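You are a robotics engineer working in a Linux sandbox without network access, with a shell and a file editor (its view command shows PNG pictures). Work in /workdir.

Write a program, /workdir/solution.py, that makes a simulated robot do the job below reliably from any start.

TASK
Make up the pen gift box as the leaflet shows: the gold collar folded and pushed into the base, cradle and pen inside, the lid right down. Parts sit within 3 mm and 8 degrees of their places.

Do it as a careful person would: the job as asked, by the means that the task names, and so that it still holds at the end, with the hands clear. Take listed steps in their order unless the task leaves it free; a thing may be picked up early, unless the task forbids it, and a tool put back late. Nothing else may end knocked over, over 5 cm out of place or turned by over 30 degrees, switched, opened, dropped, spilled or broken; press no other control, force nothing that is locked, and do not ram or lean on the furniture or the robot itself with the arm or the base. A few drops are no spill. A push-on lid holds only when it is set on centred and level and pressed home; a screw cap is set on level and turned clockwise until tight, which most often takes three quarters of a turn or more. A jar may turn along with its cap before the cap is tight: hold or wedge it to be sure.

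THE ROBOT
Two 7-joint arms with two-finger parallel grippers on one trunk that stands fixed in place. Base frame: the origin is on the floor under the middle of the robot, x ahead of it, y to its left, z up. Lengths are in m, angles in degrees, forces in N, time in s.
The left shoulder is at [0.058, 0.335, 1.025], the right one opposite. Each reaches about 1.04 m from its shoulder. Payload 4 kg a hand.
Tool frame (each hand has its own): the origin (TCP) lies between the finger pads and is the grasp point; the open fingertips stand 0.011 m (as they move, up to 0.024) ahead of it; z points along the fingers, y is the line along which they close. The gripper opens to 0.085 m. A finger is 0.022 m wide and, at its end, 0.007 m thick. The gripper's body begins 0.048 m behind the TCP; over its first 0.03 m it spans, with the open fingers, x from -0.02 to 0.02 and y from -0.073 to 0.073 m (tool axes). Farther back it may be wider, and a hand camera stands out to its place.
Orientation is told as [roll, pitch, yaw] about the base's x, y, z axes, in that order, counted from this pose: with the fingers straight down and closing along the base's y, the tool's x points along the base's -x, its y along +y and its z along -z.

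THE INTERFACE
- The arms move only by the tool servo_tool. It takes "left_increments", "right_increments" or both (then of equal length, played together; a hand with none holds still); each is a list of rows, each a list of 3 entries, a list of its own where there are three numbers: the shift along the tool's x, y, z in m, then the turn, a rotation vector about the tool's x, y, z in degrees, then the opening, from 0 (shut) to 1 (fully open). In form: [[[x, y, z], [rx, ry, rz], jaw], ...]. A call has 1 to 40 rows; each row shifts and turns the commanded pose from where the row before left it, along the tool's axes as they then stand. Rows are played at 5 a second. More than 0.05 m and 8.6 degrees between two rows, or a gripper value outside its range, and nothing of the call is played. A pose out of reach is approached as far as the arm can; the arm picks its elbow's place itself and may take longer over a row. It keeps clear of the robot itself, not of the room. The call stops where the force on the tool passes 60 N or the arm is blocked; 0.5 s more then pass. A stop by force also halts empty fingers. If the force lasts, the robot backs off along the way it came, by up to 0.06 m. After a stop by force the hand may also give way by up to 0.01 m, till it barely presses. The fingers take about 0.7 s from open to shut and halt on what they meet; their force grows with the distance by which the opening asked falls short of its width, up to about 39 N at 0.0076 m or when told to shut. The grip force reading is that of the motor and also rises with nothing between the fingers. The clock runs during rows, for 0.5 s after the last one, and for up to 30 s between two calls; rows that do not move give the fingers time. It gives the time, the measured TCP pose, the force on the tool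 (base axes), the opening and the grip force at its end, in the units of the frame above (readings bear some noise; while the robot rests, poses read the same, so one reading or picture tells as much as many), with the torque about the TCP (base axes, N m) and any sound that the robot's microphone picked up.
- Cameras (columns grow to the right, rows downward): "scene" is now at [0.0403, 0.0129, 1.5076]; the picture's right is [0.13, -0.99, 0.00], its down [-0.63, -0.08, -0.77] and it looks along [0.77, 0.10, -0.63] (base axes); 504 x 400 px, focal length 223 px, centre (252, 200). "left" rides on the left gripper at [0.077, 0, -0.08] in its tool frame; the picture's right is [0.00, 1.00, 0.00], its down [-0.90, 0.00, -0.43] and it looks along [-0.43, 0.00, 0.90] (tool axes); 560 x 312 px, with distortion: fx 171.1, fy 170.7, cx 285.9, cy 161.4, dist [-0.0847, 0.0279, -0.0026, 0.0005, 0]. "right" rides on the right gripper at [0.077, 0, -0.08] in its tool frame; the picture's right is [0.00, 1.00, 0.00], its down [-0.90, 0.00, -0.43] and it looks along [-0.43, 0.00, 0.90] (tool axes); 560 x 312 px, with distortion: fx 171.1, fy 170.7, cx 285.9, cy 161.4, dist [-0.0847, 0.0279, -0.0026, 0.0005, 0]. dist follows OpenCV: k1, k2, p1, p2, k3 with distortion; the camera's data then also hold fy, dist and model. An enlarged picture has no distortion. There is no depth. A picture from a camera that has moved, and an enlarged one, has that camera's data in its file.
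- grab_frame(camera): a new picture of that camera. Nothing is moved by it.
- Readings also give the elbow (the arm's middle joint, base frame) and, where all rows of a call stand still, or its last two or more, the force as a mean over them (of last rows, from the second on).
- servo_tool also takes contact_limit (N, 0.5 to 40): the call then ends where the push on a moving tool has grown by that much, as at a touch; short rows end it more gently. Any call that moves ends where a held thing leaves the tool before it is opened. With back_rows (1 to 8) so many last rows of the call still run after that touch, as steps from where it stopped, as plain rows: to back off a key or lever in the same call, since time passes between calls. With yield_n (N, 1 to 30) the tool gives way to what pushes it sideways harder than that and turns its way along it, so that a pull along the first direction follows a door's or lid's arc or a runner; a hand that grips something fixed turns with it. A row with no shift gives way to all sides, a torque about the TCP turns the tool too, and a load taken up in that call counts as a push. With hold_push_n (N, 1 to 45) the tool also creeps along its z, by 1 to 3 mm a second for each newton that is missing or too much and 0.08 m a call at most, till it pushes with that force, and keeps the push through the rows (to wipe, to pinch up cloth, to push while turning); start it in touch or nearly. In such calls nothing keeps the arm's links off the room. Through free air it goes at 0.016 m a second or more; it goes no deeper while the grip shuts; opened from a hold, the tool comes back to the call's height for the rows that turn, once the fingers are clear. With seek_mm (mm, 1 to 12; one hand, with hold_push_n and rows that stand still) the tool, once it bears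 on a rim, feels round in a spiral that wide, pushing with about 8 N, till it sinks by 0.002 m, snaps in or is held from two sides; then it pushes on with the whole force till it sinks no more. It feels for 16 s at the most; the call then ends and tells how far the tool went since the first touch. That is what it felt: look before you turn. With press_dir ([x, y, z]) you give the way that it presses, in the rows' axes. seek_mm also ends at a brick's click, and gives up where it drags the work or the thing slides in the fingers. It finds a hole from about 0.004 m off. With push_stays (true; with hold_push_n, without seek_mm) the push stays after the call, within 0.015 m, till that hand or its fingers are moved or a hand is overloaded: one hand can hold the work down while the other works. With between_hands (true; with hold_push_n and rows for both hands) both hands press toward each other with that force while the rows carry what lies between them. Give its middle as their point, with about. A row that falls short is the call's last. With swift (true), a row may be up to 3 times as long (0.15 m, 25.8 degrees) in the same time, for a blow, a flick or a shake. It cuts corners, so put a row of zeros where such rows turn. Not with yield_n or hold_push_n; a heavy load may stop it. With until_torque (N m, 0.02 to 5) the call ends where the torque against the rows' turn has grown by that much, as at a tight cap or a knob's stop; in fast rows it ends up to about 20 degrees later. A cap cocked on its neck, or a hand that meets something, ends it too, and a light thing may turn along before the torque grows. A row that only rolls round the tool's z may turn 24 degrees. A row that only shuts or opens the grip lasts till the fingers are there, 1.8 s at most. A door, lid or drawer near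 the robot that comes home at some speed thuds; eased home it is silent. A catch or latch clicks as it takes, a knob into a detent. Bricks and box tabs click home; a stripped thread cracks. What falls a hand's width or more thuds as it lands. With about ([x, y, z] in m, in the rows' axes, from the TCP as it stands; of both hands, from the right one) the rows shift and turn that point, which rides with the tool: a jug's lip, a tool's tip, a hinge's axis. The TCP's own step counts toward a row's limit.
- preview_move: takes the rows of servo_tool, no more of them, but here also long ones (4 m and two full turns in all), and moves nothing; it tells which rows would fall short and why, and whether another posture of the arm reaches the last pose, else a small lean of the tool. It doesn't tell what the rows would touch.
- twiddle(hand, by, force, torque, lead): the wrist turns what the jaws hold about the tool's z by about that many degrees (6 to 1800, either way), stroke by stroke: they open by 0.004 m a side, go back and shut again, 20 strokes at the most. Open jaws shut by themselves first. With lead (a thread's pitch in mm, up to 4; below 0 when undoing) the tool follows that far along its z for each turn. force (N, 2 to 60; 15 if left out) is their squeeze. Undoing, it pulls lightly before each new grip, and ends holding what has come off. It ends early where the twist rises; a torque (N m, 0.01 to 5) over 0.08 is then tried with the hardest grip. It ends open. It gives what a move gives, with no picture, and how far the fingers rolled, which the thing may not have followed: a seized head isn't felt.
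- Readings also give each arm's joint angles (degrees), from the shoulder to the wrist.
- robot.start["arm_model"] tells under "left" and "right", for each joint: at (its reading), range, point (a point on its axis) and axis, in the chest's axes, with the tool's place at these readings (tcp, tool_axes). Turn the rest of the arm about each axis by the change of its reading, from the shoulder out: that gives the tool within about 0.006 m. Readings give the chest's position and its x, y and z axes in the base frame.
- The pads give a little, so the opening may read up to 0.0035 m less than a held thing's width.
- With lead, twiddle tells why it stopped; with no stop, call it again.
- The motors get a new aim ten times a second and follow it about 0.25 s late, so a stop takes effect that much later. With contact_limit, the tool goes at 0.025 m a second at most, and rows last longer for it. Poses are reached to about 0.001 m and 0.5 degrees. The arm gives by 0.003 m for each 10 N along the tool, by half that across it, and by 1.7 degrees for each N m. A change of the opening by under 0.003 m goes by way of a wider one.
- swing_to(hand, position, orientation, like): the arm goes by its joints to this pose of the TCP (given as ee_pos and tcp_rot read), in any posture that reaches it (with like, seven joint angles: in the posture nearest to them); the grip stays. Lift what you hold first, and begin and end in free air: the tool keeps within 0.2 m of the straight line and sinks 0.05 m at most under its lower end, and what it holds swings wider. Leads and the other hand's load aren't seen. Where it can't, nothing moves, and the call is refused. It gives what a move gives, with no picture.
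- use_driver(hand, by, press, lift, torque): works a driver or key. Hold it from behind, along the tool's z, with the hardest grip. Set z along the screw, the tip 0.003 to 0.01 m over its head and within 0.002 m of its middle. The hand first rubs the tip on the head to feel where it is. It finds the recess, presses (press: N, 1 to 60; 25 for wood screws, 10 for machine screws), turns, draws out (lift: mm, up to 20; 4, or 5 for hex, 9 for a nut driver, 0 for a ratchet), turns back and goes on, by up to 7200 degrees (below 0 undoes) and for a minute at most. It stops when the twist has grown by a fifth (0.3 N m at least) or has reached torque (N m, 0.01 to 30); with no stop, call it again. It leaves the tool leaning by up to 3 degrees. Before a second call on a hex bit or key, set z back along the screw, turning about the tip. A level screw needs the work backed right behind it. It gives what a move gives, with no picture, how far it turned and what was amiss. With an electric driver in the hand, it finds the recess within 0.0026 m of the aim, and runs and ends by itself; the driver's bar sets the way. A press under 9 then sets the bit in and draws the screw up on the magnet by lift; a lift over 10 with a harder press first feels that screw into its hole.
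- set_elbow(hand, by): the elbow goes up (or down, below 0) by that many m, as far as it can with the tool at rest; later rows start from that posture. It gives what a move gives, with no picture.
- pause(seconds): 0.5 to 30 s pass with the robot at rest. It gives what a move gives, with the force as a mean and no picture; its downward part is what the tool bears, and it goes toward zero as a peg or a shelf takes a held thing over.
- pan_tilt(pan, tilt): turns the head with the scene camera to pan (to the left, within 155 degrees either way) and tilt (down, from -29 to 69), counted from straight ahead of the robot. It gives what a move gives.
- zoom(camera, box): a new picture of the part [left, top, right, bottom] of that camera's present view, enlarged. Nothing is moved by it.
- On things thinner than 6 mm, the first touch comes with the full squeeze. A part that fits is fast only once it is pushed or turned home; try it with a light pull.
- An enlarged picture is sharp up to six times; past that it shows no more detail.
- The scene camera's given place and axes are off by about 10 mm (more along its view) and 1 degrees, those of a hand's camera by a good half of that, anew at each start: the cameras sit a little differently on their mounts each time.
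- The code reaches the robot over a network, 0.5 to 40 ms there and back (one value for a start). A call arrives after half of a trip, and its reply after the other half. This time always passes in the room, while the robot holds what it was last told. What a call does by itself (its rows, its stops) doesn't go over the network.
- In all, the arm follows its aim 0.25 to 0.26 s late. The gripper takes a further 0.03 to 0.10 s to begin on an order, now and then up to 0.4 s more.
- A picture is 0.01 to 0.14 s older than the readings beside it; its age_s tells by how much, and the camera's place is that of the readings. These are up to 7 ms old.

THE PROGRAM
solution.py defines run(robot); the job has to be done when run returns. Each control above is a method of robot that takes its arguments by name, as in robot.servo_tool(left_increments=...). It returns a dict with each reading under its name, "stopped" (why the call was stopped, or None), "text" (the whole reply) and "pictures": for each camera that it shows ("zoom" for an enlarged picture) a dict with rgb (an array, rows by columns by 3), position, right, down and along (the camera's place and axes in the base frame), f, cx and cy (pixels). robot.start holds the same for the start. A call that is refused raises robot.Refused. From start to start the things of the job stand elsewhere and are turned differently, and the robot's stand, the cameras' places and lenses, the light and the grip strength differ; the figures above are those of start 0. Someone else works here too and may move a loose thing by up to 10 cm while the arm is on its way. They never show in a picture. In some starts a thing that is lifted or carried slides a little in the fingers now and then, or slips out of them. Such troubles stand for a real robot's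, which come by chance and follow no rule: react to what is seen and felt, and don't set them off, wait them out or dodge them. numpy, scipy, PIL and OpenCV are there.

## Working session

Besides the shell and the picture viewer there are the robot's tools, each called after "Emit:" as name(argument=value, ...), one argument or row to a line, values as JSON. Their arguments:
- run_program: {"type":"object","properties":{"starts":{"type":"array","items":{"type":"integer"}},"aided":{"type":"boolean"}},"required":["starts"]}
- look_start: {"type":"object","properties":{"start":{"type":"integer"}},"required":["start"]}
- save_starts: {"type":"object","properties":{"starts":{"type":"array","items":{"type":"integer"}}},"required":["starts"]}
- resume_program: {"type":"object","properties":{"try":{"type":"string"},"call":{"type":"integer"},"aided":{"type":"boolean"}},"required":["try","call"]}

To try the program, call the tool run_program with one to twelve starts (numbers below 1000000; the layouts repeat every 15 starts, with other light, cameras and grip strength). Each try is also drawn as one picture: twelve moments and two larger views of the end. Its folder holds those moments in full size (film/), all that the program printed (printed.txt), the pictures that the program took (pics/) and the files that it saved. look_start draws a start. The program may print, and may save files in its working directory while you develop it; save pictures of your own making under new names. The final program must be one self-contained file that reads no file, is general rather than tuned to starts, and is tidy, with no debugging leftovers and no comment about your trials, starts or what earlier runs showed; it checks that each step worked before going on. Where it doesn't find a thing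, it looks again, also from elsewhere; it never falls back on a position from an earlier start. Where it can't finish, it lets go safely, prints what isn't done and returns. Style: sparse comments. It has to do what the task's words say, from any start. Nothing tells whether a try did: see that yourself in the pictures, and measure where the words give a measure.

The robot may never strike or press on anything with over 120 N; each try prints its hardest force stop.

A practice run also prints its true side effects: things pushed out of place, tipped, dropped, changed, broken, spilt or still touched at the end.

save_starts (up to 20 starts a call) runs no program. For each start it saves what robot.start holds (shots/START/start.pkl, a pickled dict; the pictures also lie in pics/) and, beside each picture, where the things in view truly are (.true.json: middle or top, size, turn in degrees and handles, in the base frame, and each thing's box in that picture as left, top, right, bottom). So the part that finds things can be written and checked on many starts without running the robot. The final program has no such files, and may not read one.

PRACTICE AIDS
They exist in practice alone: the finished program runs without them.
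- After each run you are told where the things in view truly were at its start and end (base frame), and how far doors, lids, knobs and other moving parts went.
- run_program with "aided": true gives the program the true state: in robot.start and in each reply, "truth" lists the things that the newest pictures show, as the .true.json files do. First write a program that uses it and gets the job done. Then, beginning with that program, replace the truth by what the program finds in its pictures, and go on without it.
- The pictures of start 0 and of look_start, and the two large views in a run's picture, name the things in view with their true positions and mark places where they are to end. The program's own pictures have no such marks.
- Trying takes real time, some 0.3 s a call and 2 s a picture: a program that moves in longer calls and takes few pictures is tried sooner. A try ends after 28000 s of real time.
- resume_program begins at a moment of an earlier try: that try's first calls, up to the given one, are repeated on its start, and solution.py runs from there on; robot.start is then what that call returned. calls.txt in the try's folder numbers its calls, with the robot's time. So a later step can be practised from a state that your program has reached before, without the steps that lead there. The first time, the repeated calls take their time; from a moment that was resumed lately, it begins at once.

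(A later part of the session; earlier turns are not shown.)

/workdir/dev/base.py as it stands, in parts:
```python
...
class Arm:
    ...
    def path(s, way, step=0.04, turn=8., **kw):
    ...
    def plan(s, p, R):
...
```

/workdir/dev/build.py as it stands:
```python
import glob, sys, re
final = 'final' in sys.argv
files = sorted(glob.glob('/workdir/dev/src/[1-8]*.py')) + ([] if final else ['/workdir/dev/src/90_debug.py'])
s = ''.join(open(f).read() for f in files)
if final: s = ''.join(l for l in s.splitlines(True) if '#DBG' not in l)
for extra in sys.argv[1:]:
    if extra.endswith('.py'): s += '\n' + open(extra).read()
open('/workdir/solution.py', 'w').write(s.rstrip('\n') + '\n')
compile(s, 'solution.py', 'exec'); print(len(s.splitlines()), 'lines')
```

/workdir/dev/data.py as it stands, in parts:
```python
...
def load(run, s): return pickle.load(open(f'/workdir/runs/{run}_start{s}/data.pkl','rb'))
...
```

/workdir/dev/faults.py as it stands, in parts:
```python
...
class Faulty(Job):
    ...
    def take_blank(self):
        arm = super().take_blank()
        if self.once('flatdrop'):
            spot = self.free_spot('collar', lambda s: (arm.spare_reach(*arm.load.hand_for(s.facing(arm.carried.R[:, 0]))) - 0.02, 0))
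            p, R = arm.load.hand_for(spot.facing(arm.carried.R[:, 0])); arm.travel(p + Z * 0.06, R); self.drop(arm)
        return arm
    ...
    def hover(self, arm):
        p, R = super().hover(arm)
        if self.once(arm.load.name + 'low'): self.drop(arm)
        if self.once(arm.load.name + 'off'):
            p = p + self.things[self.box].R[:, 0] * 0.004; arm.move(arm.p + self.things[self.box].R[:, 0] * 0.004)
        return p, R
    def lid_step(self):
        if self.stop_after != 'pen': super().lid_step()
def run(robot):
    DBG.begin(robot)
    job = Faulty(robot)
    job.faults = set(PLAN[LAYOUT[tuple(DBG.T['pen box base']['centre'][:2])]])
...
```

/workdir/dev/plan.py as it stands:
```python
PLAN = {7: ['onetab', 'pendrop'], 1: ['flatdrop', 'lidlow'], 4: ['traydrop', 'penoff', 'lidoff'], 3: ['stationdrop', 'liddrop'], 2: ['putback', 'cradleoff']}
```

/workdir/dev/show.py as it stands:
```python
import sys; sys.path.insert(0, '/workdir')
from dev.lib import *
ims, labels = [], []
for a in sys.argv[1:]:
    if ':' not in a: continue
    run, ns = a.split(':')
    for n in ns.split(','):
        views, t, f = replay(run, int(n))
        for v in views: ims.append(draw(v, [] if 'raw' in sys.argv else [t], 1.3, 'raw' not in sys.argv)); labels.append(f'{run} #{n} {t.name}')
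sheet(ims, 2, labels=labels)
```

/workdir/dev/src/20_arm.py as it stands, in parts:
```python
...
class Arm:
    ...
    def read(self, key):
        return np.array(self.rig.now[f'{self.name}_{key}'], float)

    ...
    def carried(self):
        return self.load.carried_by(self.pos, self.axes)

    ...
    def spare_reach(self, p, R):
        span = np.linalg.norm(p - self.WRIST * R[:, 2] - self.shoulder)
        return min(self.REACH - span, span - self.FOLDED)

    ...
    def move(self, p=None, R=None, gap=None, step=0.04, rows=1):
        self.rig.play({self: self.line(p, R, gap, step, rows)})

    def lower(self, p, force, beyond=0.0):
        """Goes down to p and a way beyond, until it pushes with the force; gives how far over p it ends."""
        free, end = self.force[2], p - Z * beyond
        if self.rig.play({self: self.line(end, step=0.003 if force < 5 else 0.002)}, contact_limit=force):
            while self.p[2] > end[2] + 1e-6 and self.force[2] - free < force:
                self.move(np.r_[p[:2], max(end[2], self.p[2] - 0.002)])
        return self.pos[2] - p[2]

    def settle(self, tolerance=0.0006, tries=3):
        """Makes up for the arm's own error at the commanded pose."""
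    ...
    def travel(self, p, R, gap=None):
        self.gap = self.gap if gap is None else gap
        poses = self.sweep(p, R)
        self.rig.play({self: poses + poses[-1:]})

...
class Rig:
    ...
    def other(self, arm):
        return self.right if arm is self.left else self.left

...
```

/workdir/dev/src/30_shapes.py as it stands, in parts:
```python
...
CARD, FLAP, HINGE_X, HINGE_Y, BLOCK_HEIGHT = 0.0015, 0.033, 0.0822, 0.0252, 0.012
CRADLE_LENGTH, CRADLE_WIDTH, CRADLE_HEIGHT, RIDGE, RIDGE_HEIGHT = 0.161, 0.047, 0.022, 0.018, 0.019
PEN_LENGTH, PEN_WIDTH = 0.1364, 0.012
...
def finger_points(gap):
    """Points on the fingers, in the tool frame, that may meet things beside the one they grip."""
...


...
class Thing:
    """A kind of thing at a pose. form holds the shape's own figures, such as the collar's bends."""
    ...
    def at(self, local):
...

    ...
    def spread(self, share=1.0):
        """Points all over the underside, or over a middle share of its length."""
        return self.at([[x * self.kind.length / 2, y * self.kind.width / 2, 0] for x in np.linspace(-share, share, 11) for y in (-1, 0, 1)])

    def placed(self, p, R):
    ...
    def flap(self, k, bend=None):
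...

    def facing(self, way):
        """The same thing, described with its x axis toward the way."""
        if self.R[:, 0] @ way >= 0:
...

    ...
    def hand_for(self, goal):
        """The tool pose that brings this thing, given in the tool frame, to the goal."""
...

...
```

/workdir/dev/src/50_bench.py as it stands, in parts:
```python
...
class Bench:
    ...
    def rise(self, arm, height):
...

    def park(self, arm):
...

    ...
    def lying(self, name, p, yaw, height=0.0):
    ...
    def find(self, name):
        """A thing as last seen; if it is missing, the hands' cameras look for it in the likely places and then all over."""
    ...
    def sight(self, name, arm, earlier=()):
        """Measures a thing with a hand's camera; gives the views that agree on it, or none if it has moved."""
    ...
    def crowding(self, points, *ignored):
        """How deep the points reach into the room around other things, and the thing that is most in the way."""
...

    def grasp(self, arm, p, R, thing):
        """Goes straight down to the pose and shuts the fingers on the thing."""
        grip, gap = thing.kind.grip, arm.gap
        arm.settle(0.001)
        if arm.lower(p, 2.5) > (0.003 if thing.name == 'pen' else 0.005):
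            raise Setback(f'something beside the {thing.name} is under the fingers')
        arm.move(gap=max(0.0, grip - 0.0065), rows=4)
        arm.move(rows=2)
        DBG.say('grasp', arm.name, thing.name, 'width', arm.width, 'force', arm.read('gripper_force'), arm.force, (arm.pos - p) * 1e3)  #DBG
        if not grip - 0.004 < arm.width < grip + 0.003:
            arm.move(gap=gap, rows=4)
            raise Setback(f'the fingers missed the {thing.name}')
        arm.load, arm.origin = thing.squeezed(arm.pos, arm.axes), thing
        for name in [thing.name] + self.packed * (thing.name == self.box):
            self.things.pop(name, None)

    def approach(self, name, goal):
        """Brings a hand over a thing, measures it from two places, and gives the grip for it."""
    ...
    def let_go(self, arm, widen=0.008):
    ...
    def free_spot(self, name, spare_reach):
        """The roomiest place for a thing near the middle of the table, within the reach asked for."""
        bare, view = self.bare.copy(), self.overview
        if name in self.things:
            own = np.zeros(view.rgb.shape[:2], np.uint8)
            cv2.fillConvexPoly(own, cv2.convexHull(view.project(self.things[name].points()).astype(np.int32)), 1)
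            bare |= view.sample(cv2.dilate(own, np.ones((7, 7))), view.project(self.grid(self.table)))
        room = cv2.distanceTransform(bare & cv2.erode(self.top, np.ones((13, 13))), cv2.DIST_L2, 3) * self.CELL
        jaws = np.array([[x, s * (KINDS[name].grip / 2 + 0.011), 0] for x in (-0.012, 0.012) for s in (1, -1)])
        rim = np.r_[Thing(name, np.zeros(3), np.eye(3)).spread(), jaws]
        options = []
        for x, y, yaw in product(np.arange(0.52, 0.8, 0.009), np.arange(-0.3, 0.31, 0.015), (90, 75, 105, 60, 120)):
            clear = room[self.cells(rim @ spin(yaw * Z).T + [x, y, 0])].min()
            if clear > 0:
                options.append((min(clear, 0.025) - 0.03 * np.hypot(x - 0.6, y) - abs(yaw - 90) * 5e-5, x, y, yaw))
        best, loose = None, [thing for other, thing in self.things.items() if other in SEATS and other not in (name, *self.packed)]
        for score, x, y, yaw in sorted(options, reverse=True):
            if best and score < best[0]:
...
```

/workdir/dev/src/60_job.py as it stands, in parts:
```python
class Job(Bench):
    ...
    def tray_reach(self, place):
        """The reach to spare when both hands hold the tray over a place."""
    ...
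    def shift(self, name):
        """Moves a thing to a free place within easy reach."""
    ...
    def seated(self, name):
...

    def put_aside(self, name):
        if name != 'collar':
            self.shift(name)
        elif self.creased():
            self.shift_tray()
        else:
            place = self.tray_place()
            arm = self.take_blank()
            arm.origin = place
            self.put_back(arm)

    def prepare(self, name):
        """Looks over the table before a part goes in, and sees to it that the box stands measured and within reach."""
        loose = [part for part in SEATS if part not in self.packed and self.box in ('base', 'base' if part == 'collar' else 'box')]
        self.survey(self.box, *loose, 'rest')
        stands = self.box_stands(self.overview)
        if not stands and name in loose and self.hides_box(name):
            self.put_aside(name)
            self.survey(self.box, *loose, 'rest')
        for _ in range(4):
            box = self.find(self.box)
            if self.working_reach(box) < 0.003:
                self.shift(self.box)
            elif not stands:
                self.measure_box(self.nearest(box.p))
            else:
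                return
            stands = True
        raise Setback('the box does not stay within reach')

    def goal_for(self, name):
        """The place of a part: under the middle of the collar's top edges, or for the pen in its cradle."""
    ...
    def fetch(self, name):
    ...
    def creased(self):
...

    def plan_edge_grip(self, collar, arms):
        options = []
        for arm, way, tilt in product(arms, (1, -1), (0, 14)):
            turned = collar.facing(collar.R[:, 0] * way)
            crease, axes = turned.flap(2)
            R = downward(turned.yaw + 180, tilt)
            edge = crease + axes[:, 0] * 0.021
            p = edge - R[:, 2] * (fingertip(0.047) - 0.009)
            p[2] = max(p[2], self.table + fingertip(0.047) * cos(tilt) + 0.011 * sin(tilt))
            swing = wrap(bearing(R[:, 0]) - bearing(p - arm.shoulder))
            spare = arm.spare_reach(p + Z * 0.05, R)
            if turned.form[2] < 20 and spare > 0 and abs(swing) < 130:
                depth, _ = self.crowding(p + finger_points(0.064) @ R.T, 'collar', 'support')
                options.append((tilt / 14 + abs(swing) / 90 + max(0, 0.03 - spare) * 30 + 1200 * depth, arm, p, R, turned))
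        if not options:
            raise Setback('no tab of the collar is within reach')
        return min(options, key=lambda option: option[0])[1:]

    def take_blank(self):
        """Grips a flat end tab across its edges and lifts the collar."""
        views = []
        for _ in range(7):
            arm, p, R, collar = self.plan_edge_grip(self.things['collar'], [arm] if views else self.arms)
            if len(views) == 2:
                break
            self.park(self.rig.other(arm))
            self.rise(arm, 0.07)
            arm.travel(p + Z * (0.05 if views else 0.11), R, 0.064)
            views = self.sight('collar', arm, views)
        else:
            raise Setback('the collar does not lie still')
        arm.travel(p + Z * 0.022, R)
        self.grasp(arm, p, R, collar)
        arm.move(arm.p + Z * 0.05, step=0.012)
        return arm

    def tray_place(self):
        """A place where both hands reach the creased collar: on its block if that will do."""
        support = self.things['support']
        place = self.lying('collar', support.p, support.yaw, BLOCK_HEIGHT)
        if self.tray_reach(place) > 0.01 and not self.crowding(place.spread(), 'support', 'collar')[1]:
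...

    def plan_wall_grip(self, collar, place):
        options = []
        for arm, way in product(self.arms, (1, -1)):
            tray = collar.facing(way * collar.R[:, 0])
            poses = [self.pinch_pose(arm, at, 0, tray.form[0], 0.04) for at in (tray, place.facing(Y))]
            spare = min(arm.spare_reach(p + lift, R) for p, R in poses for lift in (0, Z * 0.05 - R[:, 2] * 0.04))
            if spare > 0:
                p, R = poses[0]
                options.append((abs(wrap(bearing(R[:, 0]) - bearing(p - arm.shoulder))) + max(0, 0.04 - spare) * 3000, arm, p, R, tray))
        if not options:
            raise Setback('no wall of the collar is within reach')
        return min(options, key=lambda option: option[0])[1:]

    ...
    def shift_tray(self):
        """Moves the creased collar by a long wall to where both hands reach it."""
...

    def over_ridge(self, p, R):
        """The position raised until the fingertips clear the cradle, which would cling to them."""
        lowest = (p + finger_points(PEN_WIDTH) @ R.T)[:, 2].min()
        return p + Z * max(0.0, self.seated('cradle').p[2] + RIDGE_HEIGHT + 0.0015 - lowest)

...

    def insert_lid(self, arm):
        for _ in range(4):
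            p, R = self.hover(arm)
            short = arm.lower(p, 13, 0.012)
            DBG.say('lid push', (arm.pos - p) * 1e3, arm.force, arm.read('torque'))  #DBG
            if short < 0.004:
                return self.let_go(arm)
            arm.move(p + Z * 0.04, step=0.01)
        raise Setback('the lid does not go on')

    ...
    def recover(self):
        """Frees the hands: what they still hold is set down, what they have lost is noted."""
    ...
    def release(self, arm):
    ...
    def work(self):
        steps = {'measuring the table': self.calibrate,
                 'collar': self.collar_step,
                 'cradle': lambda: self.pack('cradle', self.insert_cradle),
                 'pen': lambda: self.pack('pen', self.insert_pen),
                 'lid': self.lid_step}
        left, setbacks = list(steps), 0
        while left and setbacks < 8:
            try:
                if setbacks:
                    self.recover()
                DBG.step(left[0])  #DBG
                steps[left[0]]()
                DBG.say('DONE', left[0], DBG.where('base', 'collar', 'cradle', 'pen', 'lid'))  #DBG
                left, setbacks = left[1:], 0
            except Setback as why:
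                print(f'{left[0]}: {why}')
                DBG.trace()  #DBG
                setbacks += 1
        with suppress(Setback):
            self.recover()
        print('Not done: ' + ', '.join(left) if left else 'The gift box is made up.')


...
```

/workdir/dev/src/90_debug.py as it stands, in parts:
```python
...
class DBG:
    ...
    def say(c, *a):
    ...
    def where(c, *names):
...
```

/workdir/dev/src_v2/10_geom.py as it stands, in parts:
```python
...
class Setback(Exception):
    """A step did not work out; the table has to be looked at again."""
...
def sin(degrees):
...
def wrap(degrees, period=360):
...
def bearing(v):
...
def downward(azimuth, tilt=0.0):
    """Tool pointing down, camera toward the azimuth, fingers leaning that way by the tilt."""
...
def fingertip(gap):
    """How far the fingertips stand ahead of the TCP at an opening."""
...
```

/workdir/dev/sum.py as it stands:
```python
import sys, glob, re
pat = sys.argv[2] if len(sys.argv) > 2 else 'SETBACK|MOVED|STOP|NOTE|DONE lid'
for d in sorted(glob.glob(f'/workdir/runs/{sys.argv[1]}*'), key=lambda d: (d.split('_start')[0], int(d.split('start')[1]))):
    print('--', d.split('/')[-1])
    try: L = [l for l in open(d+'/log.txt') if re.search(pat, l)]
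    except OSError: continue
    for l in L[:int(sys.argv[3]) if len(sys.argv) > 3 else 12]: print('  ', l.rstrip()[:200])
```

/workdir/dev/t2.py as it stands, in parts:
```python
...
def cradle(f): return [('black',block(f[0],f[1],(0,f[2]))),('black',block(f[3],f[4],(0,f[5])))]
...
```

```bash
cd /workdir; for r in 030_start19 031_start16; do grep -A22 "FAULT flatdrop" runs/$r/log.txt | grep -E "FAULT|SETBACK|dropped|grasp|held" | cut -c1-200; done
python3 - <<'E'
import sys; sys.path.insert(0,'/workdir')
from dev.ed import F
with F('30') as f:
    f.rep('''        """Points all over the underside, or over a middle share of its length."""
        return self.at([[x * self.kind.length / 2, y * self.kind.width / 2, 0] for x in np.linspace(-share, share, 11) for y in (-1, 0, 1)])''',
'''        """Points all over the underside, or over a middle share of its length."""
        width = self.kind.width * (0.6 if self.name == 'collar' and min(self.form[:2]) > 40 else 1)
        return self.at([[x * self.kind.length / 2, y * width / 2, 0] for x in np.linspace(-share, share, 11) for y in (-1, 0, 1)])''')
with F('50') as f:
    f.rep('''    def grasp(self, arm, p, R, thing):
        """Goes straight down to the pose and shuts the fingers on the thing."""''','''    def grasp(self, arm, p, R, thing, beyond=0.0):
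        """Goes straight down to the pose, or feels for the table a way beyond it, and shuts the fingers on the thing."""''')
    f.rep("if arm.lower(p, 2.5) > (0.003 if","if arm.lower(p, 2.5, beyond) > (0.003 if")
    f.rep("rim = np.r_[Thing(name, np.zeros(3), np.eye(3)).spread(), jaws]","rim = np.r_[self.lying(name, (0, 0), 0).spread(), jaws]")
with F('60') as f:
    f.sub("    def put_aside(self, name):","    def prepare(self, name):","")
    f.rep('''            self.put_aside(name)
''','''            if name != 'collar':
                self.shift(name)
            elif self.creased():
                self.shift_tray()
            else:
                return
''')
    f.sub("    def plan_edge_grip(","    def plan_wall_grip(",'''    def plan_edge_grip(self, collar, arms):
        options = []
        for arm, way, tilt in product(arms, (1, -1), (0, 14)):
            turned = collar.facing(collar.R[:, 0] * way)
            crease, axes = turned.flap(2)
            R = downward(turned.yaw + 180, tilt)
            tip = crease + axes[:, 0] * 0.021 + R[:, 2] * 0.009
            sunk = self.table + 0.011 * sin(tilt) - tip[2]
            if sunk > 0:
                tip += Z * sunk + R[:, 0] * 0.02 * sin(tilt) * [1, 1, 0]
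            p = tip - R[:, 2] * fingertip(0.047)
            swing = wrap(bearing(R[:, 0]) - bearing(p - arm.shoulder))
            spare = arm.spare_reach(p + Z * 0.05, R)
            if turned.form[2] < 20 and spare > 0 and abs(swing) < 130:
                depth, _ = self.crowding(p + finger_points(0.064) @ R.T, 'collar', 'support')
                options.append((tilt / 14 + abs(swing) / 90 + max(0, 0.03 - spare) * 30 + 1200 * depth, arm, p, R, turned, sunk > 0.004))
        if not options:
            raise Setback('no tab of the collar is within reach')
        return min(options, key=lambda option: option[0])[1:]

    def take_blank(self):
        """Grips a flat end tab across its edges and lifts the collar."""
        views = []
        for _ in range(7):
            arm, p, R, collar, on_table = self.plan_edge_grip(self.things['collar'], [arm] if views else self.arms)
            if len(views) == 2:
                break
            self.park(self.rig.other(arm))
            self.rise(arm, 0.07)
            arm.travel(p + Z * (0.05 if views else 0.11), R, 0.064)
            views = self.sight('collar', arm, views)
        else:
            raise Setback('the collar does not lie still')
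        arm.travel(p + Z * 0.022, R, 0.056 if on_table else 0.064)
        self.grasp(arm, p, R, collar, 0.006 * on_table)
        arm.move(arm.p + Z * 0.05, step=0.012)
        return arm

    def tray_place(self):
        """A place where both hands reach the creased collar: its block, unless that is unhandy and there is room elsewhere."""
        support = self.things['support']
        place = self.lying('collar', support.p, support.yaw, BLOCK_HEIGHT)
        if self.tray_reach(place) < 0.01 or self.crowding(place.spread(), 'support', 'collar')[1]:
            with suppress(Setback):
                return self.free_spot('collar', lambda spot: (self.tray_reach(spot) - 0.01, 0))
        return place

''')
    f.sub("    def over_ridge(","    def insert_lid(",'''    def over_cradle(self, p, R, room):
        """The position raised until the fingertips stay that far over the cradle."""
        lowest = (p + finger_points(PEN_WIDTH) @ R.T)[:, 2].min()
        return p + Z * max(0.0, self.seated('cradle').p[2] + CRADLE_HEIGHT + room - lowest)

    def slide_pen(self):
        """Draws a pen that lies too far along the cradle to the middle of it."""
        goal = self.goal_for('pen')
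        _, arm, p, R, _, _ = self.approach('pen', goal)
        pen, p = self.things['pen'], self.over_cradle(p, R, -0.001)
        arm.travel(p + Z * 0.025, R, PEN_WIDTH + 0.004)
        self.grasp(arm, p, R, pen)
        arm.move(arm.p + Z * 0.002)
        arm.move(arm.p + (goal.p - pen.p) * [1, 1, 0], rows=3)
        return arm

    def insert_pen(self):
        off = (self.find('pen').p - self.seated('pen').p) @ self.things[self.box].R
        if all(np.abs(off) < (0.012, 0.004, 0.007)):
            arm = self.slide_pen()
        else:
            arm = self.fetch('pen')
            p, R = self.hover(arm)
            p = self.over_cradle(p, R, 0.001)
            arm.move(p + Z * 0.004, rows=3)
            arm.settle(0.0005)
            if arm.lower(p, 2.5) > 0.0015:
                arm.move(arm.pos + Z * 0.002, rows=2)
            DBG.say('pen down', (arm.pos - p) * 1e3, arm.force, DBG.where('pen', 'cradle'))  #DBG
        # Between the walls the fingers open only a little, and could catch the cradle's ridge: they open wide just above.
        arm.load = None
        arm.move(gap=PEN_WIDTH + 0.003, rows=4)
        arm.move(arm.p + Z * 0.005, rows=2)
        self.let_go(arm, 0.009)
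        return arm

''')
    f.rep('''        with suppress(Setback):
            self.recover()
        print(''','''        for tidy_up in (self.recover, *[lambda arm=arm: self.release(arm) for arm in self.arms]):
            with suppress(Setback):
                tidy_up()
        print(''')
s=open('dev/faults.py').read()
s=s.replace("""    def lid_step(self):
        if self.stop_after != 'pen': super().lid_step()
""","""    def lid_step(self):
        if 'short' not in self.faults: super().lid_step()
    def pack(self, *a):
        if 'short' not in self.faults: super().pack(*a)
""")
s=s.replace("""            spot = self.free_spot('collar', lambda s: (arm.spare_reach(*arm.load.hand_for(s.facing(arm.carried.R[:, 0]))) - 0.02, 0))""",
"""            far = 'far' in self.faults
            spot = self.free_spot('collar', lambda s: (min(arm.spare_reach(*arm.load.hand_for(s.facing(arm.carried.R[:, 0]))) - 0.005, s.p[0] - 0.72*far), 0))""")
open('dev/faults.py','w').write(s)
open('dev/plan.py','w').write("PLAN = {3: ['flatdrop', 'far', 'short'], 1: ['flatdrop', 'short'], 4: ['putback', 'penoff', 'lidoff'], 2: ['stationdrop', 'liddrop'], 14: ['flatdrop', 'far', 'short']}\n")
E
python3 dev/build.py dev/faults.py dev/plan.py
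```

```text
[89 131s] FAULT flatdrop
[92 138s] dropped base[0.583, -0.044, 0.752] y-105.0 t0 collar[0.655, -0.16, 0.759] y-90.0 t4 cradle[0.737, 0.351, 0.751] y-135.0 t0 pen[0.628, -0.245, 0.746] y-38.0 t79 lid[0.781, -0.043, 0.75] y50.0
[92 138s] SETBACK the held thing left the tool at work:1672 > collar_step:1539 > fold_collar:1499 > take_blank:1793 > drop:1777
[108 161s] grasp right collar width 0.0471 force 28.8 [0.6 0.7 2.8] [-0.24 -0.32  0.31]
[111 166s] STOP stopped in row 2 (right hand): the held thing left the tool; the commanded pose is now the measured one _run_code>collar_step>fold_collar>travel
[112 169s] SETBACK the collar has slipped out at work:1672 > collar_step:1539 > fold_collar:1505 > present:1797 > present:1411
[144 224s] SETBACK the base is nowhere to be seen at work:1672 > collar_step:1537 > prepare:1218 > find:884
[89 131s] FAULT flatdrop
[89 131s] SETBACK there is no room for the collar at work:1711 > collar_step:1577 > fold_collar:1537 > take_blank:1831 > free_spot:1130
[112 162s] grasp left collar width 0.0474 force 30.4 [ 0.3 -0.8  0.1] [-0.41 -0.67 -0.83]
[117 170s] #20 collar held left [600.8   1.  879. ] tilt [2.3 0.5] [ 2.2  0.5 -2.4 -0. ] m [0.97] err [-1.2 -0.   0.7] yaw -0.3 walls {'l': -4, 'f': 0, 'b': 0, 'r': 0} t3
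[121 173s] #21 collar held left [600.2  -0.7 884.4] tilt [ 0.1 -0.5] [ 3.   1.2 -2.1 -0. ] m [0.97] err [-0.8  0.3  0.1] yaw 0.1 walls {'l': -4, 'f': 0, 'b': 0, 'r': 0} t1
[130 187s] #22 collar held left [598.8  -1.4 885.9] tilt [-0.4  0. ] [53.8  1.1 -2.6 -0. ] m [0.97] err [-1.2 -0.4  1.6] yaw -0.0 walls {'l': -3, 'f': 53, 'b': 0, 'r': -1} t1
[134 190s] #23 collar held left [600.9   0.3 885. ] tilt [ 0.1 -0.1] [54.9  1.6 -2.4 -0. ] m [0.97] err [-1.1 -0.7  0.7] yaw -0.0 walls {'l': -3, 'f': 53, 'b': 0, 'r': -1} t1
[143 206s] #24 collar held left [601.   -0.1 885.1] tilt [ 0.5 -0.2] [55.3 53.8 -2.7 -0. ] m [0.97] err [-1.  -1.1  1.8] yaw -0.2 walls {'l': -3, 'f': 53, 'b': 53, 'r': -1} t1
[151 216s] #25 collar held left [601.4  -0.3 880.2] tilt [-4.4  0.5] [51.6 54.6 -1.4  3.5] m [0.99] err [-0.6 -1.2  1. ] yaw -0.2 walls {'l': -1, 'f': 53, 'b': 53, 'r': -4} t4
[166 245s] #26 collar held right [584.4 -88.9 789.8] tilt [1.9 0.3] [53.  52.6 58.6 62.1] m [0.98 0.99] err [-0.6  1.1  0.5] yaw 0.2 walls {'l': 58, 'f': 53, 'b': 53, 'r': 62} t2
1861 lines
```

Emit:
run_program(
  starts=[18,16,19,17,29],
  aided=true,
)

```text
start 18: the program ran to its end; ended at 306 s after 216 calls; force stops 0; side effects: none; picture: runs/034_start18/film.png
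truly, at the start (base frame, m): pen box base middle [0.832, 0.013, 0.752], turned 120.0 degrees; gold card collar middle [0.684, -0.04, 0.753], turned -106.0 degrees; velvet pen cradle middle [0.768, 0.298, 0.751], turned 122.0 degrees; lacquer pen middle [0.568, -0.2, 0.751], turned -85.0 degrees; pen box lid middle [0.787, -0.297, 0.75], turned 130.0 degrees; pen rest middle [0.568, -0.2, 0.745], turned -85.0 degrees; gold card collar right wall middle [0.656, -0.134, 0.753], turned to -0.0 degrees (shut 90.0, open 0.0); gold card collar front wall middle [0.644, -0.028, 0.753], turned to -0.0 degrees (shut 90.0, open 0.0); gold card collar left wall middle [0.711, 0.055, 0.753], turned to -0.0 degrees (shut 90.0, open 0.0); gold card collar back wall middle [0.724, -0.051, 0.753], turned to -0.0 degrees (shut 90.0, open 0.0)
truly, at the end (base frame, m): pen box base middle [0.584, 0.046, 0.752], turned 75.0 degrees; gold card collar middle [0.584, 0.046, 0.744], turned -105.0 degrees; velvet pen cradle middle [0.768, 0.298, 0.751], turned 122.0 degrees; lacquer pen middle [0.568, -0.2, 0.751], turned -85.0 degrees; pen box lid middle [0.784, -0.295, 0.75], turned 130.0 degrees; pen rest middle [0.568, -0.2, 0.745], turned -85.0 degrees
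truly, parts that move: gold card collar right wall turns from 90 (shut) to 0 (open) degrees: -0 at the start, -4.1 to 96.4 on the way, 88.6 at the end; gold card collar front wall turns from 90 (shut) to 0 (open) degrees: -0 at the start, -0 to 89.4 on the way, 89.4 at the end; gold card collar left wall turns from 90 (shut) to 0 (open) degrees: -0 at the start, -4.8 to 88.1 on the way, 88.1 at the end; gold card collar back wall turns from 90 (shut) to 0 (open) degrees: -0 at the start, -0 to 88.3 on the way, 86.5 at the end
collar: the held thing left the tool
The gift box is made up.

start 16: the program ran to its end; ended at 304 s after 213 calls; force stops 0; side effects: none; picture: runs/034_start16/film.png
truly, at the start (base frame, m): pen box base middle [0.817, 0.106, 0.752], turned 122.0 degrees; gold card collar middle [0.658, 0.16, 0.753], turned -80.0 degrees; velvet pen cradle middle [0.771, 0.315, 0.751], turned -175.0 degrees; lacquer pen middle [0.764, -0.237, 0.746], turned -12.0 degrees; pen box lid middle [0.715, -0.032, 0.75], turned 177.0 degrees; pen rest middle [0.65, -0.2, 0.745], turned -90.0 degrees; gold card collar left wall middle [0.641, 0.258, 0.753], turned to -0.0 degrees (shut 90.0, open 0.0); gold card collar front wall middle [0.617, 0.153, 0.753], turned to -0.0 degrees (shut 90.0, open 0.0); gold card collar back wall middle [0.699, 0.168, 0.753], turned to -0.0 degrees (shut 90.0, open 0.0); gold card collar right wall middle [0.675, 0.063, 0.753], turned to -0.0 degrees (shut 90.0, open 0.0)
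truly, at the end (base frame, m): pen box base middle [0.585, -0.09, 0.752], turned 90.0 degrees; gold card collar middle [0.584, -0.091, 0.744], turned -90.0 degrees; velvet pen cradle middle [0.771, 0.315, 0.751], turned -175.0 degrees; lacquer pen middle [0.764, -0.237, 0.746], turned -12.0 degrees; pen box lid middle [0.715, -0.032, 0.75], turned 177.0 degrees; gold card collar right wall middle [0.585, -0.173, 0.76], turned to 89.0 degrees (shut 90.0, open 0.0); pen rest middle [0.65, -0.2, 0.745], turned -90.0 degrees
truly, parts that move: gold card collar left wall turns from 90 (shut) to 0 (open) degrees: -0 at the start, -3.8 to 96 on the way, 87.7 at the end; gold card collar front wall turns from 90 (shut) to 0 (open) degrees: -0 at the start, -0 to 88.7 on the way, 88.7 at the end; gold card collar back wall turns from 90 (shut) to 0 (open) degrees: -0 at the start, -0 to 88 on the way, 87.1 at the end; gold card collar right wall turns from 90 (shut) to 0 (open) degrees: -0 at the start, -4.5 to 90.4 on the way, 89 at the end
collar: there is no room for the collar
The gift box is made up.

start 19: the program ran to its end; ended at 563 s after 418 calls; force stops 0; side effects: none; picture: runs/034_start19/film.png
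truly, at the start (base frame, m): pen box base middle [0.816, 0.15, 0.752], turned -13.0 degrees; gold card collar middle [0.649, 0.148, 0.753], turned -86.0 degrees; velvet pen cradle middle [0.737, 0.351, 0.751], turned -135.0 degrees; lacquer pen middle [0.628, -0.245, 0.746], turned -38.0 degrees; pen box lid middle [0.781, -0.043, 0.75], turned 50.0 degrees; gold card collar left wall middle [0.642, 0.246, 0.753], turned to -0.0 degrees (shut 90.0, open 0.0); gold card collar front wall middle [0.608, 0.145, 0.753], turned to -0.0 degrees (shut 90.0, open 0.0); gold card collar back wall middle [0.691, 0.151, 0.753], turned to -0.0 degrees (shut 90.0, open 0.0); pen rest middle [0.63, -0.131, 0.745], turned -104.0 degrees; gold card collar right wall middle [0.657, 0.049, 0.753], turned to -0.0 degrees (shut 90.0, open 0.0)
truly, at the end (base frame, m): pen box base middle [0.576, -0.028, 0.752], turned -90.0 degrees; gold card collar middle [0.576, -0.027, 0.744], turned -90.0 degrees; velvet pen cradle middle [0.577, -0.027, 0.755], turned 90.0 degrees; lacquer pen middle [0.577, -0.027, 0.767], turned 90.0 degrees; pen box lid middle [0.577, -0.024, 0.774], turned 90.0 degrees
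truly, parts that move: gold card collar left wall turns from 90 (shut) to 0 (open) degrees: -0 at the start, -3.6 to 99.7 on the way, 90.6 at the end; gold card collar front wall turns from 90 (shut) to 0 (open) degrees: -0 at the start, -0 to 90.4 on the way, 89.7 at the end; gold card collar back wall turns from 90 (shut) to 0 (open) degrees: -0 at the start, -0 to 88.9 on the way, 88.3 at the end; gold card collar right wall turns from 90 (shut) to 0 (open) degrees: -0 at the start, -4.7 to 89.2 on the way, 85.6 at the end
collar: injected
pen: the pen is not in its place
The gift box is made up.

start 17: the program ran to its end; ended at 596 s after 444 calls; force stops 0; side effects: none; picture: runs/034_start17/film.png
truly, at the start (base frame, m): pen box base middle [0.856, 0.149, 0.752], turned 171.0 degrees; gold card collar middle [0.664, 0.11, 0.753], turned -88.0 degrees; velvet pen cradle middle [0.762, 0.315, 0.751], turned -126.0 degrees; lacquer pen middle [0.657, -0.12, 0.746], turned -118.0 degrees; pen box lid middle [0.848, -0.008, 0.75], turned 45.0 degrees; pen rest middle [0.7, -0.15, 0.745], turned -90.0 degrees; gold card collar right wall middle [0.668, 0.012, 0.753], turned to -0.0 degrees (shut 90.0, open 0.0); gold card collar front wall middle [0.623, 0.109, 0.753], turned to -0.0 degrees (shut 90.0, open 0.0); gold card collar left wall middle [0.661, 0.209, 0.753], turned to -0.0 degrees (shut 90.0, open 0.0); gold card collar back wall middle [0.706, 0.112, 0.753], turned to -0.0 degrees (shut 90.0, open 0.0)
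truly, at the end (base frame, m): pen box base middle [0.629, -0.046, 0.752], turned 76.0 degrees; gold card collar middle [0.629, -0.046, 0.744], turned -104.0 degrees; velvet pen cradle middle [0.629, -0.046, 0.755], turned 75.0 degrees; lacquer pen middle [0.629, -0.045, 0.767], turned -105.0 degrees; pen box lid middle [0.63, -0.046, 0.774], turned 76.0 degrees
truly, parts that move: gold card collar right wall turns from 90 (shut) to 0 (open) degrees: -0 at the start, -4.7 to 102.2 on the way, 88.8 at the end; gold card collar front wall turns from 90 (shut) to 0 (open) degrees: -0 at the start, -0.1 to 90 on the way, 89.7 at the end; gold card collar left wall turns from 90 (shut) to 0 (open) degrees: -0 at the start, -4.1 to 91 on the way, 89.3 at the end; gold card collar back wall turns from 90 (shut) to 0 (open) degrees: -0 at the start, -0 to 88.5 on the way, 88.2 at the end
collar: the held thing left the tool
lid: the held thing left the tool
The gift box is made up.

start 29: the program ran to its end; ended at 306 s after 207 calls; force stops 0; side effects: none; picture: runs/034_start29/film.png
truly, at the start (base frame, m): pen box base middle [0.801, -0.074, 0.752], turned 57.0 degrees; gold card collar middle [0.603, -0.003, 0.753], turned -103.0 degrees; velvet pen cradle middle [0.758, 0.21, 0.751], turned 52.0 degrees; lacquer pen middle [0.592, -0.154, 0.746], turned 13.0 degrees; pen box lid middle [0.872, -0.271, 0.75], turned 23.0 degrees; gold card collar left wall middle [0.625, 0.093, 0.753], turned to -0.0 degrees (shut 90.0, open 0.0); gold card collar front wall middle [0.562, 0.006, 0.753], turned to -0.0 degrees (shut 90.0, open 0.0); pen rest middle [0.65, -0.25, 0.745], turned -90.0 degrees; gold card collar right wall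 middle [0.58, -0.1, 0.753], turned to -0.0 degrees (shut 90.0, open 0.0); gold card collar back wall middle [0.643, -0.013, 0.753], turned to -0.0 degrees (shut 90.0, open 0.0)
truly, at the end (base frame, m): pen box base middle [0.582, 0.209, 0.752], turned 75.0 degrees; gold card collar middle [0.583, 0.209, 0.744], turned -105.0 degrees; velvet pen cradle middle [0.758, 0.21, 0.751], turned 52.0 degrees; lacquer pen middle [0.592, -0.154, 0.746], turned 13.0 degrees; pen box lid middle [0.872, -0.271, 0.75], turned 23.0 degrees; gold card collar left wall middle [0.604, 0.288, 0.76], turned to 88.8 degrees (shut 90.0, open 0.0); gold card collar front wall middle [0.557, 0.215, 0.76], turned to 86.8 degrees (shut 90.0, open 0.0); pen rest middle [0.65, -0.25, 0.745], turned -90.0 degrees; gold card collar back wall middle [0.607, 0.202, 0.76], turned to 89.1 degrees (shut 90.0, open 0.0)
truly, parts that move: gold card collar left wall turns from 90 (shut) to 0 (open) degrees: -0 at the start, -4.6 to 88.8 on the way, 88.8 at the end; gold card collar front wall turns from 90 (shut) to 0 (open) degrees: -0 at the start, -0 to 86.9 on the way, 86.8 at the end; gold card collar right wall turns from 90 (shut) to 0 (open) degrees: -0 at the start, -3.9 to 95.8 on the way, 87.9 at the end; gold card collar back wall turns from 90 (shut) to 0 (open) degrees: -0 at the start, -0.9 to 89.1 on the way, 89.1 at the end
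collar: there is no room for the collar
The gift box is made up.
```

```bash
cd /workdir; python3 dev/sum.py 034 "FAULT|SETBACK|dropped|MOVED|STOP|NOTE|grasp .* collar|pen down|lid p|DONE lid|SLIDE" 22
```

```text
-- 034_start16
   [89 130s] grasp left collar width 0.0477 force 28.5 [ 0.4 -0.1  1.3] [-0.18 -0.98  0.54]
   [90 132s] FAULT flatdrop
   [90 132s] SETBACK there is no room for the collar at work:1713 > collar_step:1575 > fold_collar:1535 > take_blank:1835 > free_spot:1131
   [93 139s] SLIDE gold card collar [102.4  -0.8  17.2] -> [101.4  -0.8  -1.6] tilt 10 z 0.764 w 0.0477 _run_code>recover>put_back>lower
   [95 141s] MOVED gold card collar [0.658, 0.161, 0.764] -79.0 -> [0.658, 0.161, 0.753] -79.0 tilt 0 hand 0.10 recover>put_back>let_go>move
   [114 164s] grasp left collar width 0.0471 force 25.3 [ 0.  -0.2 -0.1] [ 0.46  0.09 -1.03]
   [202 290s] STOP stopped in row 4 (right hand): the held thing left the tool; the commanded pose is now the measured one _run_code>collar_step>press_collar>move
   [211 298s] DONE lid base[0.585, -0.09, 0.752] y90.0 t0 collar[0.584, -0.091, 0.744] y-90.0 t0 cradle[0.771, 0.315, 0.751] y-175.0 t0 pen[0.764, -0.237, 0.746] y-12.0 t0 lid[0.715, -0.032, 0.75] y177.0
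-- 034_start17
   [85 132s] grasp left collar width 0.047 force 39.2 [-0.4  0.3  2.7] [ 1.62 -0.4  -2.62]
   [88 138s] FAULT stationdrop
   [89 140s] SLIDE gold card collar [101.7   0.9  14.7] -> [ 93.    2.9 145.7] tilt 7 z 0.747 w 0.0589 collar_step>fold_collar>present>drop
   [90 142s] dropped base[0.637, -0.299, 0.752] y90.0 t0 collar[0.599, 0.01, 0.747] y-93.0 t7 cradle[0.762, 0.315, 0.751] y-126.0 t0 pen[0.657, -0.12, 0.746] y-118.0 t0 lid[0.848, -0.008, 0.75] y45.0 t0
   [90 142s] SETBACK the held thing left the tool at work:1713 > collar_step:1575 > fold_collar:1541 > present:1839 > drop:1819
   [113 176s] grasp right collar width 0.0472 force 39.6 [ 0.6 -0.2  0.1] [-0.11 -0.3   1.33]
   [212 309s] STOP stopped in row 4 (right hand): the held thing left the tool; the commanded pose is now the measured one _run_code>collar_step>press_collar>move
   [324 457s] MOVED lacquer pen [0.657, -0.12, 0.746] -118.0 -> [0.65, -0.117, 0.746] -106.0 tilt 10 hand 0.05 fetch>take>grasp>move
   [344 474s] pen down [ 0.12  0.53 -0.57] [ 0.2 -0.2  0.1] pen[0.628, -0.045, 0.772] y-105.0 t9 cradle[0.628, -0.046, 0.755] y75.0 t0
   [378 518s] FAULT liddrop
   [379 520s] SLIDE pen box lid [-0.7  0.3 17.7] -> [-15.8   0.4  37.8] tilt 0 z 0.785 w 0.0699 hover>hover>check_load>drop
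   [380 522s] dropped base[0.628, -0.046, 0.752] y75.0 t0 collar[0.628, -0.046, 0.744] y-105.0 t0 cradle[0.628, -0.046, 0.755] y75.0 t0 pen[0.628, -0.045, 0.767] y-105.0 t11 lid[0.628, -0.048, 0.785] y75
   [380 522s] SETBACK the held thing left the tool at work:1713 > lid_step:1851 > lid_step:1657 > insert_lid:1646 > hover:1845 > hover:1288 > check_load:1842 > drop:1819
   [422 567s] lid push [ 0.99  0.8  -0.47] [-4.  -2.  15.3] [-0.13  0.44  0.04]
   [433 582s] lid press -0.0004 [-1.9  0.1 12.4] [-0.07  0.09  0.  ]
   [441 590s] DONE lid base[0.629, -0.046, 0.752] y76.0 t0 collar[0.629, -0.046, 0.744] y-104.0 t0 cradle[0.629, -0.046, 0.755] y75.0 t0 pen[0.629, -0.045, 0.767] y-105.0 t11 lid[0.63, -0.046, 0.774] y76
-- 034_start18
   [88 131s] grasp right collar width 0.0473 force 21.7 [-0.7 -0.4 -0.8] [-0.43  0.08  0.48]
   [89 133s] FAULT flatdrop
   [91 137s] SLIDE gold card collar [103.9   0.5  17.8] -> [101.5  -0.5  60.9] tilt 6 z 0.752 w 0.0591 collar_step>fold_collar>take_blank>drop
   [92 138s] dropped base[0.583, 0.046, 0.752] y75.0 t0 collar[0.799, -0.138, 0.752] y-120.0 t6 cradle[0.768, 0.298, 0.751] y122.0 t0 pen[0.568, -0.2, 0.751] y-85.0 t0 lid[0.787, -0.297, 0.75] y130.0 t0
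   [92 138s] SETBACK the held thing left the tool at work:1713 > collar_step:1575 > fold_collar:1535 > take_blank:1836 > drop:1819
   [111 166s] MOVED gold card collar [0.8, -0.138, 0.752] -120.0 -> [0.796, -0.134, 0.767] -119.0 tilt 27 hand 0.11 take_blank>take_blank>grasp>move
   [111 166s] STOP stopped in row 4 (right hand): the held thing left the tool; the commanded pose is now the measured one take_blank>take_blank>grasp>move
   [112 168s] MOVED gold card collar [0.796, -0.134, 0.767] -119.0 -> [0.801, -0.136, 0.752] -119.0 tilt 6 hand 0.11 take_blank>take_blank>grasp>move
   [113 168s] grasp right collar width 0.048 force 21.0 [ 1.  -1.4  6.3] [ 2.59 -0.97  6.88]
   [205 292s] STOP stopped in row 4 (left hand): the held thing left the tool; the commanded pose is now the measured one _run_code>collar_step>press_collar>move
   [214 300s] DONE lid base[0.584, 0.046, 0.752] y75.0 t0 collar[0.584, 0.046, 0.744] y-105.0 t0 cradle[0.768, 0.298, 0.751] y122.0 t0 pen[0.568, -0.2, 0.751] y-85.0 t0 lid[0.784, -0.295, 0.75] y130.0 t0
-- 034_start19
   [85 126s] grasp left collar width 0.0474 force 28.8 [-0.2 -0.3  0.3] [ 0.53 -0.2   0.19]
   [140 213s] FAULT putback
   [140 213s] SETBACK injected at work:1713 > collar_step:1575 > set_tray:1821
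   [211 309s] STOP stopped in row 4 (right hand): the held thing left the tool; the commanded pose is now the measured one _run_code>collar_step>press_collar>move
   [298 412s] FAULT penoff
   [304 418s] pen down [-0.35  0.23  0.63] [ 0.3  0.  -0.9] pen[0.575, -0.025, 0.772] y90.0 t83 cradle[0.575, -0.029, 0.755] y90.0 t0
   [316 431s] SETBACK the pen is not in its place at work:1713 > <lambda>:1705 > pack:1853 > pack:1594
   [388 528s] FAULT lidoff
   [397 536s] lid push [ 1.06  1.51 -1.  ] [-2.2 -2.4 14.9] [0.44 0.21 0.06]
   [407 551s] lid press -0.0007 [-1.7 -1.4 13. ] [-0.21  0.09  0.03]
   [408 552s] STOP stopped in row 3 (right hand): the held thing left the tool; the commanded pose is now the measured one lid_step>lid_step>rise>move
   [416 559s] DONE lid base[0.576, -0.028, 0.752] y-90.0 t0 collar[0.576, -0.027, 0.744] y-90.0 t0 cradle[0.577, -0.027, 0.755] y90.0 t0 pen[0.577, -0.027, 0.767] y90.0 t79 lid[0.577, -0.024, 0.774] y90.
-- 034_start29
   [87 133s] grasp right collar width 0.0477 force 26.4 [0.2 0.  1. ] [ 0.61  0.03 -0.43]
   [88 135s] FAULT flatdrop
   [88 135s] SETBACK there is no room for the collar at work:1713 > collar_step:1575 > fold_collar:1535 > take_blank:1835 > free_spot:1131
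   [91 142s] SLIDE gold card collar [103.2  -0.9  16.1] -> [103.2  -0.3  -0.8] tilt 8 z 0.762 w 0.0477 _run_code>recover>put_back>lower
   [93 144s] MOVED gold card collar [0.603, -0.003, 0.762] -103.0 -> [0.603, -0.003, 0.753] -103.0 tilt 0 hand 0.11 recover>put_back>let_go>move
   [112 168s] grasp right collar width 0.0475 force 25.7 [-0.1 -0.3  1.3] [-0.46  0.64  0.4 ]
   [196 291s] STOP stopped in row 4 (left hand): the held thing left the tool; the commanded pose is now the measured one _run_code>collar_step>press_collar>move
   [205 300s] DONE lid base[0.582, 0.209, 0.752] y75.0 t0 collar[0.583, 0.209, 0.744] y-105.0 t0 cradle[0.758, 0.21, 0.751] y52.0 t0 pen[0.592, -0.154, 0.746] y13.0 t0 lid[0.872, -0.271, 0.75] y23.0 t0
```

```bash
cd /workdir; grep -H "SLIDE" runs/02[4-9]*/log.txt runs/03[01]*/log.txt | grep -v -E "drop|lower|put_back" | sed 's#runs/##; s#/log.txt:# #' | cut -c1-210; ls runs/034_start19/film | tail -3
```

```text
025_start1 [141 216s] SLIDE gold card collar [ -1.  -65.6  83.7] -> [ -0.6 -61.6  89.4] tilt 5 z 0.879 w 0.0015 collar_step>fold_collar>let_go>move
025_start1 [143 218s] SLIDE gold card collar [ -0.6 -61.5  89.4] -> [ -1.8 -31.7 110.8] tilt 31 z 0.844 w 0.0015 collar_step>fold_collar>let_go>move
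025_start1 [148 227s] SLIDE gold card collar [ -1.1 -31.2 111.5] -> [ -1.7 -26.  112.5] tilt 4 z 0.793 w 0.0015 collar_step>set_tray>hover>travel
025_start1 [152 229s] SLIDE gold card collar [ -1.5 -26.7 112.8] -> [ -1.6 -23.8 113.3] tilt 2 z 0.771 w 0.0015 collar_step>set_tray>hover>travel
025_start3 [167 250s] SLIDE gold card collar [  0.7 -66.1  85.2] -> [  0.4 -61.1  91.5] tilt 5 z 0.876 w 0.0015 collar_step>fold_collar>let_go>move
025_start3 [169 252s] SLIDE gold card collar [  0.4 -61.   91.5] -> [  0.7 -31.  111.4] tilt 31 z 0.842 w 0.0015 collar_step>fold_collar>let_go>move
025_start3 [173 258s] SLIDE gold card collar [  0.7 -30.9 111.4] -> [  0.5 -26.  113.9] tilt 4 z 0.793 w 0.0015 collar_step>set_tray>hover>travel
025_start3 [235 336s] SLIDE pen box base [-371.8  -79.6  -25.8] -> [-187.3   60.2   25.5] tilt 0 z 0.752 w 0.0581 prepare>shift>put_down>travel
025_start3 [238 339s] SLIDE pen box base [-186.8   59.9   25.6] -> [-177.8   57.9   -5. ] tilt 0 z 0.752 w 0.0581 prepare>shift>put_down>move
025_start5 [146 222s] SLIDE gold card collar [ -0.9 -64.5  85.5] -> [ -1.  -61.2  89.7] tilt 5 z 0.879 w 0.0018 collar_step>fold_collar>let_go>move
025_start5 [148 225s] SLIDE gold card collar [ -1.  -61.2  89.8] -> [ -1.9 -31.3 111. ] tilt 31 z 0.844 w 0.0018 collar_step>fold_collar>let_go>move
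025_start5 [152 232s] SLIDE gold card collar [ -1.9 -31.3 111. ] -> [ -1.3 -26.2 113.1] tilt 4 z 0.796 w 0.0018 collar_step>set_tray>hover>travel
026_start1 [138 216s] SLIDE gold card collar [  0.7 -72.9  74.5] -> [ -3.1 -71.8  76.8] tilt 1 z 0.824 w 0.0014 _run_code>collar_step>set_with_both>carry_tray
026_start3 [58 94s] SLIDE pen box base [-2.3 -0.1 17.9] -> [-4.8  0.5 21.6] tilt 1 z 0.806 w 0.0579 prepare>shift>put_down>travel
026_start3 [90 134s] SLIDE gold card collar [102.4   0.3  17.1] -> [101.5  -0.1  26.1] tilt 9 z 0.87 w 0.0478 _run_code>collar_step>fold_collar>travel
027_start7 [57 92s] SLIDE pen box base [-5.4  0.2 17.2] -> [-8.6  0.4 21.4] tilt 1 z 0.81 w 0.0581 prepare>shift>put_down>travel
027_start7 [242 347s] SLIDE velvet pen cradle [-1.4 -0.1 22.8] -> [-2.6  0.3 25.6] tilt 2 z 0.809 w 0.0181 pack>insert_cradle>hover>travel
027_start9 [290 409s] SLIDE pen box lid [-1.1  0.2 16.8] -> [-2.4 -0.1 20.9] tilt 2 z 0.805 w 0.058 lid_step>insert_lid>hover>travel
029_start17 [58 94s] SLIDE pen box base [-2.7  0.1 16.5] -> [-9.9  0.1 24.4] tilt 0 z 0.803 w 0.0578 prepare>shift>put_down>travel
029_start22 [61 95s] SLIDE pen box base [-4.  -0.3 17.9] -> [-24.   -0.5  41.1] tilt 0 z 0.752 w 0.0517 prepare>shift>put_down>move
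029_start22 [196 299s] SLIDE gold card collar [ -0.8 -19.7  56.2] -> [ -1.  -18.9  63.4] tilt 2 z 0.814 w 0.0018 collar_step>set_with_one>hover>travel
029_start22 [209 320s] SLIDE gold card collar [ -1.  -19.2  63.9] -> [133.1  10.2 114.7] tilt 11 z 0.757 w 0.0 collar_step>set_with_one>hover>travel
029_start29 [212 302s] SLIDE velvet pen cradle [-2.6 -0.2 22.6] -> [-3.1 -0.3 25.2] tilt 1 z 0.81 w 0.0179 pack>insert_cradle>hover>travel
030_start16 [215 298s] SLIDE velvet pen cradle [-1.4 -0.  22.1] -> [-2.6 -0.3 27.4] tilt 2 z 0.791 w 0.0181 insert_cradle>hover>hover>travel
030_start19 [110 165s] SLIDE gold card collar [104.2  -0.6  12.2] -> [ 88.3  -0.8 126.1] tilt 0 z 0.765 w 0.0397 _run_code>collar_step>fold_collar>travel
030_start22 [148 223s] SLIDE gold card collar [ -0.2 -72.7  75.4] -> [ -1.7 -64.   61.9] tilt 52 z 0.858 w 0.0116 recover>put_tray_back>carry_tray>carry_tray
030_start22 [188 291s] SLIDE gold card collar [ -0.8 -68.5  86. ] -> [ -1.7 -67.8  83.2] tilt 1 z 0.825 w 0.0013 set_tray>set_tray>carry_tray>carry_tray
030_start22 [470 642s] SLIDE pen box lid [ 0.9  0.4 13.7] -> [-0.4  0.  18.5] tilt 0 z 0.805 w 0.0582 insert_lid>hover>hover>travel
030_start29 [330 446s] SLIDE pen box lid [-3.3  0.1 18.1] -> [-111.   124.2   38.5] tilt 0 z 0.75 w 0.0516 insert_lid>hover>hover>travel
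030_start29 [353 477s] SLIDE pen box lid [-1.   0.2 15.2] -> [-0.6  0.1 18. ] tilt 0 z 0.808 w 0.0579 insert_lid>hover>hover>travel
031_start17 [59 96s] SLIDE pen box base [-3.7  0.  17.1] -> [-6.   0.  20.5] tilt 0 z 0.806 w 0.0581 prepare>shift>put_down>travel
031_start17 [150 230s] SLIDE gold card collar [ -1.9 -70.6  78.3] -> [ -1.9 -69.1  74.5] tilt 2 z 0.756 w 0.0016 recover>put_tray_back>carry_tray>carry_tray
031_start19 [57 92s] SLIDE pen box base [ 0.1  0.1 14.2] -> [-1.3 -0.2 18.5] tilt 1 z 0.807 w 0.058 prepare>shift>put_down>travel
031_start22 [139 218s] SLIDE gold card collar [ -2.6 -68.4  81. ] -> [ -3.2 -70.6  78.1] tilt 2 z 0.755 w 0.0015 recover>put_tray_back>carry_tray>carry_tray
031_start22 [326 478s] SLIDE velvet pen cradle [-3.3 -0.4 24.8] -> [-4.4 -0.1 28.4] tilt 1 z 0.807 w 0.0184 insert_cradle>hover>hover>travel
09_367s.png
10_480s.png
11_563s.png
```

```bash
cd /workdir; grep -E "closed" runs/034_start19/log.txt | cut -c1-200; N=$(grep -E "#[0-9]+ closed" runs/034_start19/log.txt | tail -1 | sed -E 's/.*#([0-9]+).*/\1/'); python3 dev/show.py 034_start19:$N raw
```

```text
[412 556s] #65 closed  right [576.6 -24.5 740.3] tilt [-0. -0.] [-0.5] m [0.98] err [0.6 3.5 0.3] yaw -0.1
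[415 559s] #66 closed  right [576.6 -24.3 740.5] tilt [ 0. -0.] [-0.6] m [0.99 0.93] err [0.6 3.7 0.5] yaw -0.1
```

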